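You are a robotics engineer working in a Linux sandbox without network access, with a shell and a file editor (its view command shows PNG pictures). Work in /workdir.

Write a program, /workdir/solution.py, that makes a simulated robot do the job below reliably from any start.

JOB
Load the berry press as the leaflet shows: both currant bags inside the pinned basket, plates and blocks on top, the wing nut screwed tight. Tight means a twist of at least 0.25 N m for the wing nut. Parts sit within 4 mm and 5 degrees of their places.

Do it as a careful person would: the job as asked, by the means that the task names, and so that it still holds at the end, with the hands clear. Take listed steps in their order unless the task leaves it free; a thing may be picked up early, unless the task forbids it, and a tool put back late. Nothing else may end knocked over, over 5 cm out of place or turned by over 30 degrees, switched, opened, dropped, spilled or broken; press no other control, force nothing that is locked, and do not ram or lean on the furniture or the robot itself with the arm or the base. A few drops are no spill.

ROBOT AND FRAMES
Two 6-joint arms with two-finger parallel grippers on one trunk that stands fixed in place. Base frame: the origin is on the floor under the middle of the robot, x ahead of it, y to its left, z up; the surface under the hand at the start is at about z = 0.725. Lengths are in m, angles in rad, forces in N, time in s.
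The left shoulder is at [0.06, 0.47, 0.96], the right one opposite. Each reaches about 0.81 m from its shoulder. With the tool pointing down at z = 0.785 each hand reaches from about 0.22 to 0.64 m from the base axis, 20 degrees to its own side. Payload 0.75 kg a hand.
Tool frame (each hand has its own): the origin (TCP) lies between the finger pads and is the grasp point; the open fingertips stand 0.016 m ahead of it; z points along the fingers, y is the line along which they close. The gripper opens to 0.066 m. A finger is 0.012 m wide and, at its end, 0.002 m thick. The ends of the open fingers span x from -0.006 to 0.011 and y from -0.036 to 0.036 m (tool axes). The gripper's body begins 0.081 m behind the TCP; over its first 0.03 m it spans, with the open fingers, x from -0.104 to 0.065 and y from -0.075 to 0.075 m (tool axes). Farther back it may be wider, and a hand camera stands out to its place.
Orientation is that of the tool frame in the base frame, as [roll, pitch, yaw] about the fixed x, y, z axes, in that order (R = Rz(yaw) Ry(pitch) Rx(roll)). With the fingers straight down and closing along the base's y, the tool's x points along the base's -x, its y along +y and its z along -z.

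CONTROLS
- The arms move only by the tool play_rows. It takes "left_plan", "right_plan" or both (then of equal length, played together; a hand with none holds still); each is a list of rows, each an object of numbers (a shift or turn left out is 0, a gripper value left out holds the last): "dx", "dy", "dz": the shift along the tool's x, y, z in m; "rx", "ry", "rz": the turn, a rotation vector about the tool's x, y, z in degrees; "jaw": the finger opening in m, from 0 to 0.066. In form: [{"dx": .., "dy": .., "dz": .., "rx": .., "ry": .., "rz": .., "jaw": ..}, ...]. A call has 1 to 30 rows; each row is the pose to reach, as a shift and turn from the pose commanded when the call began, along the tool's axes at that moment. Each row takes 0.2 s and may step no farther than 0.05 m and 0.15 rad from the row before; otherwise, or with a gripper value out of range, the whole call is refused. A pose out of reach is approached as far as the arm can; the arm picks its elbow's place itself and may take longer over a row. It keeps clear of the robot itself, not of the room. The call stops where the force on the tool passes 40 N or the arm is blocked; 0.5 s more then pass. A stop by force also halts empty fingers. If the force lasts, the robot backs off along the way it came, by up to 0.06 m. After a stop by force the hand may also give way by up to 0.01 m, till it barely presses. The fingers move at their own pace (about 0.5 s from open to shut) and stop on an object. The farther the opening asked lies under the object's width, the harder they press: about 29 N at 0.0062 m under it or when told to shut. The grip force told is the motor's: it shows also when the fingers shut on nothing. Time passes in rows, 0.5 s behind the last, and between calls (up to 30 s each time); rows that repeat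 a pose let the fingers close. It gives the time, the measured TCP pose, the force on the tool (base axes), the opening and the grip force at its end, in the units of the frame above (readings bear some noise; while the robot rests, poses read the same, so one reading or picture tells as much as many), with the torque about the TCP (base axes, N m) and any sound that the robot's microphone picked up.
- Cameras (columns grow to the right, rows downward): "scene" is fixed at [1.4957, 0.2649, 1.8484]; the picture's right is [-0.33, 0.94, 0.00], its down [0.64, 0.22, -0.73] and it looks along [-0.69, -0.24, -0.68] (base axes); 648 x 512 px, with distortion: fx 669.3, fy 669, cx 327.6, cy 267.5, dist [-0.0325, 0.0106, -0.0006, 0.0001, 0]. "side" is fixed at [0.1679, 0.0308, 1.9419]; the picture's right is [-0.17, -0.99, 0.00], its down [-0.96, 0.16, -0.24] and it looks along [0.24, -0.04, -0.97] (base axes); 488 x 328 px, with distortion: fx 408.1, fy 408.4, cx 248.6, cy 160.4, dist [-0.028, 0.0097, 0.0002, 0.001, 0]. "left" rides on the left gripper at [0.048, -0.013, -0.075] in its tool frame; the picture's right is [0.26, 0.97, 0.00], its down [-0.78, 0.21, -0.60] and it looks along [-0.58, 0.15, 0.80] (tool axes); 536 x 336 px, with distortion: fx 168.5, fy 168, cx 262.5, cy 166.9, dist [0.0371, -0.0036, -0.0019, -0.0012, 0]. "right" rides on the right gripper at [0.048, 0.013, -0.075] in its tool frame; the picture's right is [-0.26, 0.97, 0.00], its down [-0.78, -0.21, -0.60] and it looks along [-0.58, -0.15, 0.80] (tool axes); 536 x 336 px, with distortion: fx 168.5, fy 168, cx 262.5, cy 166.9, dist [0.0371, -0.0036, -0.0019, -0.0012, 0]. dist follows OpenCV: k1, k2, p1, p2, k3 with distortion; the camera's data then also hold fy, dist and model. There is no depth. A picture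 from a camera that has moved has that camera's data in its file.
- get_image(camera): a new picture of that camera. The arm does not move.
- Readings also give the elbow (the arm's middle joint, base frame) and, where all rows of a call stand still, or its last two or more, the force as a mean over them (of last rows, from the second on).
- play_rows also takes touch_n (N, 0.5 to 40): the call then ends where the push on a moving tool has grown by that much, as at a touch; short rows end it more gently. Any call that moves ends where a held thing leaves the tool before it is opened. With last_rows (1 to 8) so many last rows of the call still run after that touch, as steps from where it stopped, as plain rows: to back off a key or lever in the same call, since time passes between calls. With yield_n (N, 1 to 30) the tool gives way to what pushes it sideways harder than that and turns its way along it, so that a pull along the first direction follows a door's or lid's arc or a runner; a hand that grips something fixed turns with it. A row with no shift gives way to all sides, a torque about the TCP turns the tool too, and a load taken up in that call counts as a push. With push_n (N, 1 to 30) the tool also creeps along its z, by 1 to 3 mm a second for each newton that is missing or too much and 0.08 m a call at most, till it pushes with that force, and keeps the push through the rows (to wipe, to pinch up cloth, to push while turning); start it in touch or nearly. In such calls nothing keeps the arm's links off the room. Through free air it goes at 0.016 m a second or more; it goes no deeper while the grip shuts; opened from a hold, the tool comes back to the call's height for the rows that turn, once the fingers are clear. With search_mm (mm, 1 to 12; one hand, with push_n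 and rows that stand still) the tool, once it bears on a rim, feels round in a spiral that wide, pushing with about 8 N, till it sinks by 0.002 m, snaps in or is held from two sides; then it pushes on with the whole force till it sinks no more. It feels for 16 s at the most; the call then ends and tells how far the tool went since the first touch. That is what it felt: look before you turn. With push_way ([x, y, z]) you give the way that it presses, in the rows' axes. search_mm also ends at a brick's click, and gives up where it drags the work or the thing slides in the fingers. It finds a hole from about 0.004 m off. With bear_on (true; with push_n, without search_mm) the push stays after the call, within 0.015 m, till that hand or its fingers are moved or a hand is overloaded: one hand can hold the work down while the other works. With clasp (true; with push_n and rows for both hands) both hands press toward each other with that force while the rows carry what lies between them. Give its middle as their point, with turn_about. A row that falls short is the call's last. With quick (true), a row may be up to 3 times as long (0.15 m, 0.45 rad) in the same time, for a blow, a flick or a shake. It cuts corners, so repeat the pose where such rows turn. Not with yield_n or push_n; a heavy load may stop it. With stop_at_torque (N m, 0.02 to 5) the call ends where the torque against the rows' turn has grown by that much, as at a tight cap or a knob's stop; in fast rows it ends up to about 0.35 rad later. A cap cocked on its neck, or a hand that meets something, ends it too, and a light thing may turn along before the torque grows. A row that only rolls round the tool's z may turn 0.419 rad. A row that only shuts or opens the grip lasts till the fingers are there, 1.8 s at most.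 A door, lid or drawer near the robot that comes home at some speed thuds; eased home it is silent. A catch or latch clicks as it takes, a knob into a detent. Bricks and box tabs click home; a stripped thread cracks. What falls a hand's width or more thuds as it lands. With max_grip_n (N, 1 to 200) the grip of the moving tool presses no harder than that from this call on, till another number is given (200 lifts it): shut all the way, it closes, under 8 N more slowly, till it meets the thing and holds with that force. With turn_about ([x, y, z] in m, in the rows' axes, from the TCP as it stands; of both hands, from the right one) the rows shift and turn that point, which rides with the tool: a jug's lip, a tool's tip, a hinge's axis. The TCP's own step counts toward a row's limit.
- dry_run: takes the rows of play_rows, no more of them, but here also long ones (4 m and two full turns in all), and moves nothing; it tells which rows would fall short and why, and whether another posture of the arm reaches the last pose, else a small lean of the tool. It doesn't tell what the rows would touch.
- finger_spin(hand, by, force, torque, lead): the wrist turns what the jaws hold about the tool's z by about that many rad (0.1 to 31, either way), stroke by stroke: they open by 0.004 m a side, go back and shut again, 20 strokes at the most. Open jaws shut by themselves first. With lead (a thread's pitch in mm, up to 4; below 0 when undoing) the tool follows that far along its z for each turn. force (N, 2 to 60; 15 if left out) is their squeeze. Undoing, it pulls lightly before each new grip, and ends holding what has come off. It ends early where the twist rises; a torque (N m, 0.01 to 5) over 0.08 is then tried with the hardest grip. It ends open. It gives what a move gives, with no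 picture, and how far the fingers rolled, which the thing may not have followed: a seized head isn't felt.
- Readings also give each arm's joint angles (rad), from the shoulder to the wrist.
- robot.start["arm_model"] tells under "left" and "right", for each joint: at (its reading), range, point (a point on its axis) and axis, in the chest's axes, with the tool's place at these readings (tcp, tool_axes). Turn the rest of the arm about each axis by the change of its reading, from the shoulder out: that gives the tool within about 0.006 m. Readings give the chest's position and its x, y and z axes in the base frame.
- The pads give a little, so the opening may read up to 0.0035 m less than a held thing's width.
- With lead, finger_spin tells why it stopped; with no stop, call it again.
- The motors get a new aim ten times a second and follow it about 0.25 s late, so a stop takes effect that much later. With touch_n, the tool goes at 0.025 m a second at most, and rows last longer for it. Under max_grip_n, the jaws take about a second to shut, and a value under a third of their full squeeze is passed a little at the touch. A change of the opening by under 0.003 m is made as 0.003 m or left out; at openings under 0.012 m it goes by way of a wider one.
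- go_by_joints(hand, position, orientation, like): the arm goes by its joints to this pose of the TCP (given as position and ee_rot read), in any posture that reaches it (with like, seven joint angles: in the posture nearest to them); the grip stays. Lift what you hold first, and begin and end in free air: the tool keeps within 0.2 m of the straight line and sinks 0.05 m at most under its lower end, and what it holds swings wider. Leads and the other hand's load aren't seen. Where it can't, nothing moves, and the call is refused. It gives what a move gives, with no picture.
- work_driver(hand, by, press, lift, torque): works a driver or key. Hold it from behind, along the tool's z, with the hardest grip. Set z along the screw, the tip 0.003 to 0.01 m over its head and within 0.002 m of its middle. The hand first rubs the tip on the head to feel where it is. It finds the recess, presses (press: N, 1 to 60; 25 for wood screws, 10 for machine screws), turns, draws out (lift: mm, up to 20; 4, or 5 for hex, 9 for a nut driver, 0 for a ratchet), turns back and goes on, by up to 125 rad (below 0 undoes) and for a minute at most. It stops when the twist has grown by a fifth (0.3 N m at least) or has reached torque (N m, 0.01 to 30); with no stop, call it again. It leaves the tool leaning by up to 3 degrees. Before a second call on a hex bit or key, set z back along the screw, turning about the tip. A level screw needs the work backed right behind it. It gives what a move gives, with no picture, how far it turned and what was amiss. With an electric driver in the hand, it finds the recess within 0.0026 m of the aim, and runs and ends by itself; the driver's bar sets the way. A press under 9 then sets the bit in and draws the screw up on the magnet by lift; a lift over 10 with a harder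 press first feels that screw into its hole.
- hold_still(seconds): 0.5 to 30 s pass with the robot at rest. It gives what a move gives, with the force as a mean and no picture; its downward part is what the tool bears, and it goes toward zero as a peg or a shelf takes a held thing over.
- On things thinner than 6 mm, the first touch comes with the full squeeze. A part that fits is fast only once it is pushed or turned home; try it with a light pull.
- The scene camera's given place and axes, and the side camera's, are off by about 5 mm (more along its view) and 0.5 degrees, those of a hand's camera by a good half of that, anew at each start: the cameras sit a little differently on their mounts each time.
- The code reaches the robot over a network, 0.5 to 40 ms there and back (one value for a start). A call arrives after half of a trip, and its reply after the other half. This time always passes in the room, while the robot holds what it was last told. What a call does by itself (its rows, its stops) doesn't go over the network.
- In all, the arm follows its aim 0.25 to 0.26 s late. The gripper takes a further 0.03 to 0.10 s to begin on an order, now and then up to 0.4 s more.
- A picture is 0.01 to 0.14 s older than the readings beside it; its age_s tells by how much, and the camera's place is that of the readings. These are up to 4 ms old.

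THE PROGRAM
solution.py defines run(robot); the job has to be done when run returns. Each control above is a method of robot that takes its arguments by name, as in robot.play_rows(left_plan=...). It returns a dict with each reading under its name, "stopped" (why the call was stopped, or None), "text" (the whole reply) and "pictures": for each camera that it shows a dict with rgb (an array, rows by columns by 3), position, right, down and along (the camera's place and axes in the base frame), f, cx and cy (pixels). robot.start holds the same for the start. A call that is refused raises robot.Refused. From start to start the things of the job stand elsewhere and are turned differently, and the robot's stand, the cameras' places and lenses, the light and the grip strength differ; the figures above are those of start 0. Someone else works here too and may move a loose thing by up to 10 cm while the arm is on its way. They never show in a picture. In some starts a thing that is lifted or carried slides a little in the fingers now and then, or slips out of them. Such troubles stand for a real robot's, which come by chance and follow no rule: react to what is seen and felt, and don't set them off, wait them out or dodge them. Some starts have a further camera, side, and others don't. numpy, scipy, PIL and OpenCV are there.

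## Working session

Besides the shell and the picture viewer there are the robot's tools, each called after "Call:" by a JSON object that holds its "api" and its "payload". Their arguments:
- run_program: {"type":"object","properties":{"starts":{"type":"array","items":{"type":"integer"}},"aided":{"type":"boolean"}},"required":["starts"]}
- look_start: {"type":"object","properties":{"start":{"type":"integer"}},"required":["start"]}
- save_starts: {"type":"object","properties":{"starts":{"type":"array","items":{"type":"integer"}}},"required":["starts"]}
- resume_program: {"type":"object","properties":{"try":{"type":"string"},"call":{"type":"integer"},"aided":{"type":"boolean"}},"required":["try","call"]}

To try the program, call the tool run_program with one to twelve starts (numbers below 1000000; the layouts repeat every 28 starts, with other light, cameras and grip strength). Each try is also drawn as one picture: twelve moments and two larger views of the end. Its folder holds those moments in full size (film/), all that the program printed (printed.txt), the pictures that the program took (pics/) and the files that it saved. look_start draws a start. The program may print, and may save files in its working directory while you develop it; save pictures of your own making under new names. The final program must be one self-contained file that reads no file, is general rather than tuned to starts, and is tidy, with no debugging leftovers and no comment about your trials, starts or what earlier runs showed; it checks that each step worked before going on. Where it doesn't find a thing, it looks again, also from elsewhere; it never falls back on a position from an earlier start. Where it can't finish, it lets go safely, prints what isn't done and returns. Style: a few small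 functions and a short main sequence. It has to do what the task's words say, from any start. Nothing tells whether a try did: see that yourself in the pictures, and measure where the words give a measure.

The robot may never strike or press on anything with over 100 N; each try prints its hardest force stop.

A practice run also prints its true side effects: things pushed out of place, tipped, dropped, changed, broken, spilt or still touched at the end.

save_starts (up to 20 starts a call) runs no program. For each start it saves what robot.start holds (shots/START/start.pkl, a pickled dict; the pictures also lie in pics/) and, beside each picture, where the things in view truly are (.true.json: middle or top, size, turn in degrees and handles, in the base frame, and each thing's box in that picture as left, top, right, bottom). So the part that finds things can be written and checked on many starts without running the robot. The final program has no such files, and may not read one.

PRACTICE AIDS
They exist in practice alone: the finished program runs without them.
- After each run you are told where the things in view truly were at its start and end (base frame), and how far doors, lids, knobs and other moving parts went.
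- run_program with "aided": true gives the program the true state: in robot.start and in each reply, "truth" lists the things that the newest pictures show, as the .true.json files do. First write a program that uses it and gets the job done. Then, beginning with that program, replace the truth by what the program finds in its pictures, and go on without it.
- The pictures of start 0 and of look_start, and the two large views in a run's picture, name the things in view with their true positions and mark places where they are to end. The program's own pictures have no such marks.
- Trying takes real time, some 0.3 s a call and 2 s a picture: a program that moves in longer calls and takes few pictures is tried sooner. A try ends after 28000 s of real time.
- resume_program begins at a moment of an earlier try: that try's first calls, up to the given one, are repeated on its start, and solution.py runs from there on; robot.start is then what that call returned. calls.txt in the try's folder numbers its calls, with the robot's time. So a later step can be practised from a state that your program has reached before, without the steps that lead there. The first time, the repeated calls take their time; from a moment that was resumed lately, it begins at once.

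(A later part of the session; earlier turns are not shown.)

```bash
cd /workdir && cat src/h_move.py src/i_job.py src/k_run.py
```

```text
# ---------------------------------------------------------------- finding and carrying

SURVEY = ((.47, .03), (.27, .06), (.27, .38), (.42, .36), (.56, .38), (.7, .4), (.64, .14))
# The way into a seat, in mm: heights over the seat and distances kept from the spindle. The points in the air
# tell how well to hit them; at those inside the part may catch; trim is how well it should stand in the end.
Way = namedtuple("Way", "over inside trim")
HALF_IN = ((62, 0), (40, 0), (16, 2), (-3, 2), (-2, -1))
WAYS_IN = dict(bag=Way(((90, 14, 6), (28, 3, 3), (13, 1, 1.5)), ((-2, 0),), 2),
               black=Way(((108, 3, 5), (82, 0, 1.5)), HALF_IN, np.inf),
               green=Way(((110, 5, 4), (82, 0, 1.5)), HALF_IN, np.inf),
               pin=Way(((62, 0, 3), (46, 0, 1.2)), ((33, 0), (18, 0), (-3, 0)), np.inf),
               plate=Way(((62, 12, 5), (43, 2, 3), (33, 0, 1.2)), ((21, 0), (9, 0), (-4, 0)), 1.2),
               block=Way(((38, 10, 5), (21, 1, 3), (11, 0, 1.2)), ((-3, 0),), 1),
               nut=Way(((28, 0, 3), (12, 0, 1)), ((-3, 0),), np.inf))
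ONTO_TABLE = Way(((30, 0, 9), (10, 0, 6)), ((-2, 0),), np.inf)


def look_at(world, point, distance, arms=None, anew=(), yaw=0.0):
    arm = view_of(world, np.array(point), distance, arms, yaw)
    return arm and world.look(arm, anew)


def survey(world):
    for arm in world.arms:
        arm.jump(home(arm))
    for arm, (x, y) in product(world.arms, SURVEY):
        look_at(world, (x, y * arm.side, TABLE), .3, [arm])
    search(world, *COUNTS)
    points = np.concatenate([apply(t.T, t.mesh.cloud)[:, :2] for t in world.known() if t.loose])
    world.extent = points.min(0), points.max(0)
    return True


def search(world, *urgent):
    """Looks for missing things where they are suspected, and for the urgent kinds all over the table."""
    spots, seen = [(x + more, y + more, TABLE) for more in (0, .06) for y in (.1, .3, .5, -.1, -.3, -.5)
                   for x in (.25, .37, .49, .61, .73)], []
    while wanted := {t.kind for t in world.missing() if t.loose}:
        hints = [hint for hint in world.hints if hint.kind in wanted and not world.taken(hint.spot)
                 and all(norm(hint.spot - spot) > .03 for spot in seen)]
        if hints and len(seen) < 15:
            seen.append(max(hints, key=attrgetter("weight")).spot)
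            look_at(world, seen[-1], .2)
        elif spots and wanted & set(urgent):
            look_at(world, spots.pop(0), .25, yaw=.6 * (-1) ** len(spots))
        else:
            break
    world.hints = [hint for hint in world.hints if hint.kind in wanted and hint.weight == LAST_SEEN]


def at_hand(world, kind):
    """The things of a kind that are not in their places yet. If none is known, it is searched for."""
    for urgent in ((), (kind,)):
        search(world, *urgent)
        if found := [t for t in world.known(kind) if t not in world.placed.values()]:
            return found
    raise Failure(f"the {kind} is not to be found")


def confirm(world, thing):
    """Makes sure that the last picture showed a loose thing where it was thought to be."""
    if thing.T is not None and thing.loose and (thing.fit or 0) < .55 * GOOD_FIT[thing.kind]:
        world.lose(thing, thing.middle)
    if thing.T is None:
        raise Trouble(f"the {thing.kind} is not where it was")


def inspect(world, thing):
    """Looks at a thing from near by, and makes sure of its pose."""
    look_at(world, thing.middle, .11 + thing.mesh.radius, anew=[thing])
    confirm(world, thing)


def take(world, move):
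    arm, thing, grasp = move.arm, move.thing, move.grasp
    arm.jaw = min(grasp.width + move.spare, OPEN)
    start = thing.T
    thing.mishaps.append(grasp.tool)  # Until the move has come to a good end.
    travel(world, arm, shift(z=.05) @ start @ grasp.tool)
    for height in (.018, -.0015 * (thing.kind != "pin")):  # Round a lying pin, the fingers just clear the table.
        world.look(arm)
        confirm(world, thing)
        if norm(gap(thing.T, start)[:3]) > .012:
            raise Trouble(f"the {thing.kind} has shifted")
        arm.line(shift(z=height) @ thing.T @ grasp.tool, free=height > 0)
    if norm(gap(arm.true, thing.T @ grasp.tool)[:3]) > .006:
        raise Trouble(f"the fingers did not get round the {thing.kind}")
    arm.grip(0)
    if not -.007 < arm.width - grasp.width < .005 + .007 * grasp.rough:
        raise Trouble(f"the {thing.kind} is not well between the fingers")
    arm.load, arm.source, arm.in_hand, arm.imprint = thing, thing.T, inv(arm.true) @ thing.T, None
    world.unseat(thing)


def gauge_pin(world, arm, goal):
    """A pin may swing between the fingers, which shows only at its tip. Looks at that before three backgrounds."""
    degrees, scores = np.arange(-40, 41), 0
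    swings = np.array([pose(PAD) @ turn(y=angle * DEG) @ pose(-PAD) for angle in degrees])
    for height in (120, 95, 70):
        travel(world, arm, shift(z=height * MM) @ goal(height) @ inv(arm.in_hand))
        view = world.look(arm)
        scores += tip_scores(view, arm.true @ swings @ arm.in_hand) / 3
    if scores.max() > scores[abs(degrees) < 4].max() + .15:
        arm.in_hand = swings[scores.argmax()] @ arm.in_hand
        arm.load.T = arm.true @ arm.in_hand
        if not options(world, arm.load, [goal(0)], False, [present_grasp(arm)], [arm]):
            raise Trouble("the pin has swung between the fingers")


def lower(world, arm, goal, way):
    """Leads the load down to its goal, watching it, and wiggles it where it catches. Tells whether it got down."""
    load, mesh = arm.load, arm.load.mesh

    def tool(height, out):
        T = shift(z=height * MM) @ goal(height)
        if out:
            away = (apply(T, mesh.middle[None])[0] - world.press.T[:3, 3])[:2]
            T = shift(*away / norm(away) * out * MM) @ T
        return T @ inv(arm.in_hand)

    def miss(*point):
        return (apply(arm.true @ arm.in_hand, mesh.foot) - apply(tool(*point) @ arm.in_hand, mesh.foot)) / MM

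    def watch():
        world.look(arm)
        if way is not ONTO_TABLE and norm(gap(arm.in_hand, held)[3:]) > 10 * DEG:
            raise Trouble(f"the {load.kind} has turned between the fingers")

    def steer(height, out, tolerance):
        for attempt in range(5):
            if norm(miss(height, out) * [1, 1, .3 * (height > 0)], axis=1).max() < tolerance * (1 + attempt / 4):
                break
            arm.line(tool(height, out), .012, free=height > 0)
            watch()

    def above():
        return miss(0, 0)[:, 2].mean()

    if norm((apply(arm.true, HAND) - apply(tool(0, 0), HAND))[:, :2], axis=1).max() > .025:
        travel(world, arm, tool(*way.over[0][:2]))
        world.look(arm)
        if way is not ONTO_TABLE:
            confirm(world, world.press)
    held = arm.in_hand
    for point in [point for point in way.over[:-1] if point[0] < above() + 15] + [way.over[-1]]:
        steer(*point)
    for height, out in way.inside:
        for reach in (0, 1.5, 2.5, 3.5):
            if reach > 2:
                arm.imprint = None
                steer(above() + 5, out, 1.5)
            arm.follow(straight(arm.true, tool(height, out), .01) + wiggle(tool(height, out), reach), free=False)
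            watch()
            if miss(max(height, 0), out)[:, 2].max() < 4 + (height > 0) + reach / 2:
                break
        else:
            return above() < 6
    steer(-1, 0, way.trim)
    return True


def let_go(world, arm):
    """Opens the fingers as far as there is room, and draws the hand up."""
    thing, terrain = arm.load, Terrain(world, [arm.load])
    arm.load = None
    openings = [o for o in arm.width + MM * np.array([22, 17, 13, 10]) if terrain.room(apply(arm.true, hand_points(o)), .006) > .003]
    arm.grip(max(openings + [arm.width + .006, .014]))
    if thing:
        world.loosen(thing, thing.T, spread(1.5, 2))
    arm.line(shift(z=.05) @ arm.true, free=False)


def carry(world, move):
    """Takes a thing and sets it down, in its seat or on the table."""
    arm, thing, seat = move.arm, move.thing, move.seat
    take(world, move)
    arm.line(shift(z=.03) @ arm.true)
    world.look(arm)
    goal, way = (partial(seat_pose, world, seat), WAYS_IN[thing.kind]) if seat else (lambda _: move.where, ONTO_TABLE)
    if seat and thing.kind == "pin":
        gauge_pin(world, arm, goal)
    if not lower(world, arm, goal, way):
        raise Trouble(f"the {thing.kind} does not go down into its place")
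    if seat:
        world.placed[seat.kind, seat.side] = thing
        world.press.loose = thing.loose = False
    thing.mishaps.pop()
    let_go(world, arm)
    world.look(arm)


def recover(world):
    """After trouble: sets a load that is still held down on the table, and clears the hands."""
    for arm in world.arms:
        thing = arm.load
        if thing and arm.width < EMPTY:
            world.lose(thing, np.r_[arm.true[:2, 3], TABLE])
            arm.load = None
        elif thing:
            spot = stopover(world, thing, [Option(0, arm, present_grasp(arm), None, TIGHT_SPARE)]).where
            lower(world, arm, lambda _: arm.source if spot is None else spot, ONTO_TABLE)
        if arm.true[2, 3] < TABLE + .25:
            let_go(world, arm)
        arm.load = None


# ---------------------------------------------------------------- the job

SNUG, TIGHT = .2, .5  # Readings in N m, with an allowance for the friction in the wrist.
LONGEST_LEAD = .04  # How far the command may run ahead of the soft arm when it pulls.


def look_over(world):
    """Looks at the parts on the press from two sides. Gives, for each one in sight, how well it fits at best."""
    arm, fits = min(world.arms, key=lambda arm: norm((arm.true - world.press.T)[:2, 3])), {}
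    for thing in world.placed.values():
        world.loosen(thing, thing.T, spread(1, 1), thing.T @ pose(thing.mesh.middle))
    for yaw in (-.8, .8):
        view = look_at(world, world.press.T[:3, 3] + [0, 0, .12], .13, [arm], yaw=yaw)
        for bag in world.known("bag") if view and ("green", 1) not in world.placed else ():
            if not bag.loose and bag.fit is not None and bag.fit < .5 * GOOD_FIT["bag"]:  # A half may have shoved it.
                world.refit(arm, view, bag, bag.T @ pose(bag.mesh.middle), (0, 0, 1), spread((8, 8, 1), (1, 1, 3)))
        fits.update({t: max(t.fit, fits.get(t, 0)) for t in world.placed.values() if t.fit is not None})
    return fits


def correction(world):
    """Checks the parts that went in last. Gives the move to seat one anew that sits badly, if it can be taken."""
    fits, latest = look_over(world), max((kind for kind, _ in world.placed), key=list(SIDES).index)
    for side in SIDES[latest]:
        thing = world.placed.get((latest, side))
        if thing in fits and fits[thing] < .05:
            world.lose(thing, thing.middle)
            raise Trouble(f"the {latest} is not in its place")
        if thing and thing.corrections < 2 and misfit(world, latest, side) > 1:
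            move = plan(world, thing, seats(latest, [side]))
            if move.thing:
                print(f"The {latest} sits badly and is taken again.")
                thing.corrections += 1
                return move


def next_move(world):
    """The move that brings the next part into its place, or to where it can be taken there. None if all are in."""
    for kind in SIDES:
        if free := seats(kind, [side for side in SIDES[kind] if (kind, side) not in world.placed]):
            thing = min(at_hand(world, kind), key=lambda t: plan(world, t, free).cost)
            inspect(world, thing)
            move = plan(world, thing, free)
            if move.thing is None:
                raise Trouble(f"no way to bring the {kind} to its place")
            return move


def install(world):
    """One step of loading the press. Tells whether all parts are in."""
    if not world.placed and not fetch_press(world):
        return False
    move = world.placed and correction(world) or next_move(world)
    if move:
        carry(world, move)
    return not move


def fork(arm, nut, yaw, height=0.0):
    """The tool's pose with the open fingers astride the nut's hub, leaning as far as the arm's reach demands."""
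    x, y, _ = nut.T[:3, 3] - arm.shoulder
    lean = max(1 - .55 / norm((x, y)), 0) / arm.hand
    return pose(nut.T[:3, 3] + [0, 0, .02 + height]) @ turn(lean * y, -lean * x) @ turn(z=yaw) @ DOWN @ pose(-PAD)


def twist(arm, nut, yaw, end):
    """Turns the fork from one heading to another, and in small steps once the nut resists. Tells whether it is tight."""
    try:
        arm.follow([fork(arm, nut, a) for a in np.arange(yaw, end, -5 * DEG)], False, stop_at_torque=SNUG)
    except Trouble:
        end += (heading(arm.true @ DOWN) - end + .2) % (2 * np.pi) - .2
    for k, yaw in enumerate(np.arange(end, end - 40 * DEG, -2 * DEG)):
        arm.follow([fork(arm, nut, yaw)], False)
        torque = arm.reply[arm.name + "_ft_torque"][2]
        if torque > TIGHT or torque < SNUG and k > 1 or arm.margin(arm.true) < .05:
            break
    return torque > TIGHT


def screw(world):
    """Turns the nut on by half a turn: the open fingers push its wings round. Tells whether it is tight."""
    nut = world.placed["nut", 0]
    arm = min(world.arms, key=lambda arm: norm((nut.T[:3, 3] - arm.shoulder)[:2]))
    spin, yaw = min(((arm.joints(fork(arm, nut, yaw))[5] + 2.7) % (2 * np.pi) - 2.7, yaw)
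                    for yaw in heading(nut.T) + np.array([0, np.pi]))
    arm.jaw = .05
    travel(world, arm, fork(arm, nut, yaw, .033))
    world.look(arm)
    arm.line(fork(arm, nut, yaw), free=False)
    if arm.true[2, 3] > fork(arm, nut, yaw)[2, 3] + .008:
        nut.T = nut.T @ turn(z=90 * DEG)
        raise Trouble("the fingers did not get down between the nut's wings")
    world.tight = twist(arm, nut, yaw, yaw + spin - 2.4)
    yaw = heading(arm.true @ DOWN)
    nut.T = flat(*nut.T[:2, 3], yaw + 59 * DEG, nut.T[2, 3] - .8 * MM)
    world.loosen(nut, nut.T, spread((0, 0, 1), (0, 0, 3)))
    arm.follow(straight(arm.true, fork(arm, nut, yaw + .5)) + straight(fork(arm, nut, yaw + .5), fork(arm, nut, yaw + .5, .033)), False)
    world.look(arm)
    return world.tight


def persist(world, step, limit):
    """Repeats a step until it tells that it is through, clearing the hands after each trouble."""
    troubles = 0
    for _ in range(limit):
        try:
            if troubles:
                recover(world)
            if step(world):
                return
            troubles = 0
        except (Trouble, world.robot.Refused) as trouble:
            troubles += 1
            if troubles > 7:
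                raise Failure(trouble)
            print("Trying again:", trouble)
    raise Failure(f"the step '{step.__name__}' does not come to an end")


def in_the_way(world, spot):
    """The things that the press would meet on its way to a spot, and points that cover this way."""
    press = world.press
    outline = apply(press.T, press.mesh.cloud[::25])[:, :2]
    swept = np.concatenate([outline + (spot - press.T[:2, 3]) * t for t in np.linspace(.2, 1, 6)])
    tree = cKDTree(swept)
    return [t for t in world.known() if t is not press
            and tree.query(apply(t.T, t.mesh.cloud[::5])[:, :2], distance_upper_bound=.02)[0].min() < .014], swept


def best_spot(world):
    """Where the press should stand for both arms to work on it, weighed against the effort of getting it there."""
    here = world.press.T[:2, 3]

    def cost(spot):
        far = np.array([norm(spot - arm.shoulder[:2]) for arm in world.arms])
        effort = 0
        if spot is not here:
            blockers = in_the_way(world, spot)[0]
            effort = .7 + 4 * norm(spot - here) + sum(1 if t.kind in GRASPS else np.inf for t in blockers)
        return (((far - .58).clip(0) / .045) ** 2).sum() + (max(far.min() - .575, 0) / .02) ** 2 + effort

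    nearest = max(world.extent[0][0] + .065, .37)
    return min([here] + [np.array([nearest + x, y]) for x in np.arange(0, .12, .02) for y in np.arange(-.1, .09, .02)], key=cost)


def drag(world, spot):
    """Pinches the tray's rim and pulls the press along the table."""
    press = world.press
    way = inv(press.T)[:2, :2] @ (spot - press.T[:2, 3])
    angle = np.arctan2(-way[0], way[1]) / DEG
    rim = [(x, y, z, a, ((a - angle) / 8) ** 2) for x, y, z, a, _ in on_arc(98, 43, angle + np.arange(-15, 16, 5), 1)]
    picks = options(world, press, [press.T], True, grasps(4, rim, range(-40, 41, 10), (-16, -8, 0, 8, 16)))
    ahead = shift(*spot - press.T[:2, 3]) @ press.T
    pick = min(picks, key=lambda o: o.cost + posture_cost(o.arm, ahead @ o.grasp.tool), default=None)
    if pick is None:
        raise Trouble("the press is out of reach")
    arm = pick.arm
    take(world, Move(0, press, arm, pick.grasp, pick.spare, None, None))
    goal, arm.load, lead = arm.true, None, 0
    for _ in range(25):
        start, rest = arm.true, spot - world.press.T[:2, 3]
        if norm(rest) < .012 or arm.width < .0005 or arm.margin(start) < 0:
            break
        goal[:2, 3] = start[:2, 3] + rest / norm(rest) * (min(norm(rest), .02) + lead)
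        arm.line(goal, .01, free=False)
        gained = (arm.true - start)[:2, 3]
        if lead == LONGEST_LEAD and norm(gained) < .003:
            break
        lead, press.T = min(norm((goal - arm.true)[:2, 3]), LONGEST_LEAD), shift(*gained) @ press.T
        world.loosen(press, press.T, spread((4, 4, 0), (0, 0, 5)))
        world.look(arm)
    arm.jump(arm.read)
    press.mishaps.pop()
    let_go(world, arm)


def hemmed_in(world, spot):
    """The parts that could not be taken any more once the basket stands at a spot."""
    later, yaw = copy(world), heading(world.press.T)
    later.things = press, black, green = [copy(t) for t in world.things if t.kind in ("press", "black", "green")]
    press.T, black.T, green.T = flat(*spot, yaw), flat(*spot, yaw, FLOOR), flat(*spot, yaw + np.pi, FLOOR)
    return [t for t in world.known("pin", "plate", "block", "nut")
            if norm(t.middle[:2] - spot) < .2 and not options(later, t, [t.T], True)]


def put_aside(world, thing, keep_out):
    inspect(world, thing)
    move = stopover(world, thing, options(world, thing, [thing.T], True), keep_out=keep_out)
    if move.thing is None:
        raise Trouble(f"no room to put the {thing.kind} aside")
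    carry(world, move)


def orient(world):
    """Looks round the press till the spout shows, since the tray looks much the same from six sides."""
    for yaw, (x, y), arm in product((0, 1.2), ((-.1, 0), (0, -.1), (0, .1), (.1, 0)), world.arms):
        view = look_at(world, world.press.middle + [x, y, 0], .22, [arm], yaw=yaw)
        angle = view and world.spout_heading(arm, view)
        if angle is not None:
            world.put(world.press, flat(*world.press.T[:2, 3], angle), ON_TABLE)
            return world.update(arm, view)
    raise Trouble("the spout is not to be seen")


def fetch_press(world):
    """One step toward having the press where both arms reach it. Tells whether it is there."""
    press, = at_hand(world, "press")
    inspect(world, press)
    spot = best_spot(world)
    there = norm(spot - press.T[:2, 3]) < .02
    blockers, swept = in_the_way(world, spot)
    blockers = ([] if there else blockers) + hemmed_in(world, spot)
    if blockers:
        put_aside(world, blockers[0], np.r_[swept, spot + 1.3 * (swept[-len(swept) // 6:] - spot)])
    elif there:
        orient(world)
    else:
        drag(world, spot)
    return there and not blockers


def verify(world):
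    look_over(world)
    for kind, side in world.placed:
        if kind != "nut" and misfit(world, kind, side) > 1.5:
            print(f"Not sure that the {kind} sits well.")
    if world.placed["nut", 0].T[2, 3] > THREAD - 7 * MM:
        print("Not done: the nut is tight, but not down on the blocks.")
    return True


def withdraw(world):
    recover(world)
    for arm in world.arms:
        travel(world, arm, home(arm))
    return True


def run(robot):
    world = World(robot, [Arm(robot, name) for name in ("left", "right")])
    try:
        persist(world, survey, 3)
        persist(world, install, 50)
        persist(world, screw, 24)
        persist(world, verify, 3)
    except Failure as failure:
        left = [kind for kind in SIDES for side in SIDES[kind] if (kind, side) not in world.placed]
        print(f"Not done: {failure}. Still to go in: {', '.join(left) or 'nothing'}. Nut tight: {world.tight}.")
    with suppress(Failure):
        persist(world, withdraw, 3)
```

```bash
cd /workdir && ./mk.sh && rm -rf /tmp/src_029 && cp -r src /tmp/src_029 && cat src/z_dbg.py src/y_truth.py && cat lg && ls; ls runs 2>/dev/null | tail -5; df -h /workdir | tail -1
```

```text
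# ================= development harness (not part of the final program)
import pickle, os, time, json, traceback, builtins
np.set_printoptions(suppress=True,precision=2,linewidth=200)
class D: calls=0; n=0; truth=None; pic=None; t0=time.time(); log=None
def L(*a):
    D.log=D.log or open('log.txt','a'); builtins.print(*a,file=D.log,flush=True)
def print(*a): L('PRINT',*a); builtins.print(f'[{D.n}]',*a)
class Spy:
    def __init__(s,r): s.r=r; s.start=r.start; s.Refused=r.Refused
    def __getattr__(s,k):
        f=getattr(s.r,k)
        def g(**kw):
            o=f(**kw); D.calls+=1
            if k=='get_image': D.truth=o.get('truth'); D.pic=o['pictures'][kw['camera']]
            elif o.get('stopped'): L('STOP',k,o['stopped'])
            if k=='play_rows': builtins.print(D.calls,D.n,*[np.round(o[h+'_wrist_force']).astype(int) for h in('left','right') if h+'_plan' in kw],file=open('forces.txt','a'))
            if k!='get_image' and any(w in o.get('text','').lower() for w in('thud','click','crack','sound')): L('SOUND',[l for l in o['text'].split('\n') if any(w in l.lower() for w in('thud','click','crack','sound'))])
            return o
        return g
def f6(e): return '('+' '.join(f'{x:.1f}' for x in e/spread(1,1))+')'
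def terr(t):
    c=[gap(t.T,P) for k,P,_ in true_things(D.truth or []) if k==t.kind]
    return min(c,key=lambda e:norm(e[:3])) if c else None
_look=World.look
def look(self,arm,anew=()):
    pre=dict(state=freeze(self),arm=arm.name,anew=[self.things.index(t) for t in anew])
    v=_look(self,arm,anew); D.n+=1; os.makedirs('dbg',exist_ok=True)
    pre.update(pic=D.pic,truth=D.truth); pickle.dump(pre,open(f'dbg/{D.n:03d}.pkl','wb'))
    cv2.imwrite(f'dbg/{D.n:03d}.jpg',overlay(v,self.bodies(arm,self.known()),2)[:620])
    s=' '.join(f"{'*' if t is arm.load else ''}{t.kind[:3]}:{t.fit:.2f}" for t in self.known() if t.fit is not None and (t.clear or t is arm.load or norm((t.middle-arm.true[:3,3])[:2])<.08))
    L(f'{D.n:3d} c{D.calls} {time.time()-D.t0:.0f}s {arm.name[0]}',((arm.true[:3,3]-[0,0,TABLE])*1000).round().astype(int),f'w{arm.width*1000:.1f}',s,
      *(['hand',f6(gap(arm.in_hand,D.hand0))] if arm.load and hasattr(D,'hand0') else []),*(['goal',f6(gap(arm.load.T,D.goal(0)))] if arm.load and getattr(D,'goal',None) else []))
    return v
World.look=look
def freeze(w):
    return dict(P=w.P.copy(),hints=[tuple(h) for h in w.hints],extent=w.extent,placed={k:w.things.index(t) for k,t in w.placed.items()},calls=D.calls,n=D.n,
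      things=[{k:copy(v) for k,v in vars(t).items() if k!='mesh'} for t in w.things],
      arms=[{k:(w.things.index(v) if k=='load' and v else copy(v)) for k,v in vars(a).items() if k not in('robot','reply')} for a in w.arms])
def thaw(w,s):
    w.P,w.extent,w.hints=s['P'],s['extent'],[Hint(*h) for h in s['hints']]; w.placed={k:w.things[i] for k,i in s['placed'].items()}
    for t,d in zip(w.things,s['things']): vars(t).update(d)
    for a,d in zip(w.arms,s['arms']):
        vars(a).update(d); a.load=None if d['load'] is None else w.things[d['load']]
def traced(name,say=None,save=False):
    f=globals().get(name)
    def g(*a,**k):
        if save: pickle.dump(freeze(a[0]),open(f'state_{D.calls}.pkl','wb'))
        L('>>',name,f'c{D.calls}',say(*a,**k) if say else ''); return f(*a,**k)
    g.__name__=name
    if f: globals()[name]=g
def say_move(w,m):
    D.hand0=inv(m.grasp.tool); D.goal=None; t=m.thing.T@m.grasp.tool
    return f"{m.thing.kind} {m.arm.name} cost {m.cost:.1f} seat {m.seat and tuple(m.seat[1:])} contact {apply(m.grasp.tool,PAD[None])[0]*1000} toolz {m.grasp.tool[:3,2].round(2).tolist()} spare {m.spare} rough {m.grasp.rough}"
def say_lower(w,a,goal,way): D.goal=goal; return ''
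def report(w):
    P=[T for k,T,_ in true_things(D.truth or []) if k=='press']
    return ' '.join(f'{k[0]}{k[1]}:'+(f6(gap(inv(P[0])@min([T for kk,T,_ in true_things(D.truth) if kk==t.kind],key=lambda T:norm((T-t.T)[:3,3])),inv(w.things[0].T)@t.T)) if P and terr(t) is not None else '')+'est'+f6(gap(inv(w.things[0].T)@t.T,np.eye(4))) for k,t in list(w.placed.items())[-1:])
traced('gauge_pin'); traced('install',None,True); traced('fetch_press'); traced('orient'); traced('screw',None,True); traced('correction'); traced('take',say_move); traced('lower',say_lower); traced('let_go'); traced('drag',lambda w,s:(s*1000,w.press.T[:2,3]*1000)); traced('recover')
_twist=twist
def twist(arm,nut,yaw,end):
    f=arm.follow
    def g(*a,**k):
        try: f(*a,**k)
        finally: L('   yaw %.0f j6 %.2f'%(heading(arm.true@DOWN)/DEG,arm.joints(arm.read)[5]),'tq',arm.reply[arm.name+'_ft_torque'][2],'z %.1f'%((arm.true[2,3]-nut.T[2,3])*1e3))
    arm.follow=g
    try: return _twist(arm,nut,yaw,end)
    finally: del arm.follow; L('   nut',f6(gap(nut.T,shift(z=TABLE))),[(t['centre'],t['yaw']) for k,T,t in true_things(D.truth or []) if k=='nut'])
_bad=misfit
def misfit(w,kind,side):
    t=w.placed[kind,side]; r=_bad(w,kind,side); P=[T for k,T,_ in true_things(D.truth or []) if k=='press']; tr=[(T,tt) for k,T,tt in true_things(D.truth or []) if k==kind]
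    s=''
    if P and tr:
        T,tt=min(tr,key=lambda T:norm(apply(T[0],t.mesh.middle[None])[0]-t.middle)); s='true'+f6(gap(inv(P[0])@T,np.eye(4)))+f" tilt {tt.get('tilt')}"
    L('   seat',kind,side,f'{r:.2f}','est'+f6(gap(inv(w.things[0].T)@t.T,np.eye(4))),s); return r
_orient=orient
def orient(w):
    _orient(w); L('   press',f6(terr(w.press)) if terr(w.press) is not None else '')
_run,_survey=run,survey
RESUME=None
def survey(w):
    if RESUME:
        s=pickle.load(open(RESUME,'rb')); thaw(w,s); D.calls,D.n=s['calls'],s['n']
        for a in w.arms: a.note(w.robot.start) if a.name+'_position' in w.robot.start else None
    else: _survey(w); L('survey',*[t.kind+f6(terr(t)) for t in w.known() if terr(t) is not None])
    return True
def run(robot):
    try: _run(Spy(robot))
    except Exception: print(traceback.format_exc()[-900:])
    L('END',f'{time.time()-D.t0:.0f}s')


NAME={'berry press':'press','black-banded basket half':'black','green-banded basket half':'green','currant bag':'bag','pressing plate':'plate','pressing block':'block','locking pin':'pin','wing nut':'nut','pin holder':'holder','leaflet':'leaflet'}
def true_pose(t):
    k=NAME[t['name']]; yaw=t['yaw']*DEG
    if k=='pin': return flat(*t['centre'][:2],yaw,t['centre'][2])@turn(x=t.get('tilt',0)*DEG)@shift(z=-.031)
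    if k=='leaflet': return flat(*t['centre'][:2],yaw+np.pi/2)@shift(x=-.094)
    return flat(*t['centre'][:2],yaw,t['centre'][2]-t['size'][2]/2)@shift(y=-dict(press=-.0095,black=.027,green=.027,plate=.031,bag=.0315).get(k,0))
def true_things(truth):
    if isinstance(truth,dict): truth=truth.get('things',[])
    return [(NAME[t['name']],true_pose(t),t) for t in truth if t['name'] in NAME]
def overlay(view,bodies,z=2,want=None):
    im=cv2.resize((view.rgb[...,::-1]*120).clip(0,255).astype('u1'),None,fx=z,fy=z,interpolation=cv2.INTER_CUBIC)
    r=Render(view,bodies)
    for k in (range(len(bodies)) if want is None else want):
        for u in r.edges(k,3).uv: cv2.circle(im,tuple(int(x) for x in (u+.5)*z),1 if z>2.5 else 0,(0,255,0),-1)
    return im
#!/bin/bash
# lg RUN FROM TO : compact log between look numbers
awk -v a=$2 -v b=$3 '/^ *[0-9]+ c[0-9]/{n=$1} n>=a && n<=b' /workdir/runs/$1/log.txt | sed -E 's/ c[0-9]+ [0-9]+s//; s/  +/ /g; s/0\.([0-9][0-9])( |$)/.\1\2/g' | { if [ -z "$4" ]; then sed -E 's/ (pre|bla|gre|bag|pla|blo|nut|pin|hol|lea):\.?[0-9.]+//g'; else cat; fi; } | cut -c1-${W:-170}
__pycache__
dev
explib.py
lg
lg.py
mk.sh
mont.py
pics
py
runs
shots
solution.py
src
start0
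top.py
tr.py
v
028_start187
028_start188
028_start189
028_start190
028_start191
/dev/vda        252G   69G   13G  85% /
```

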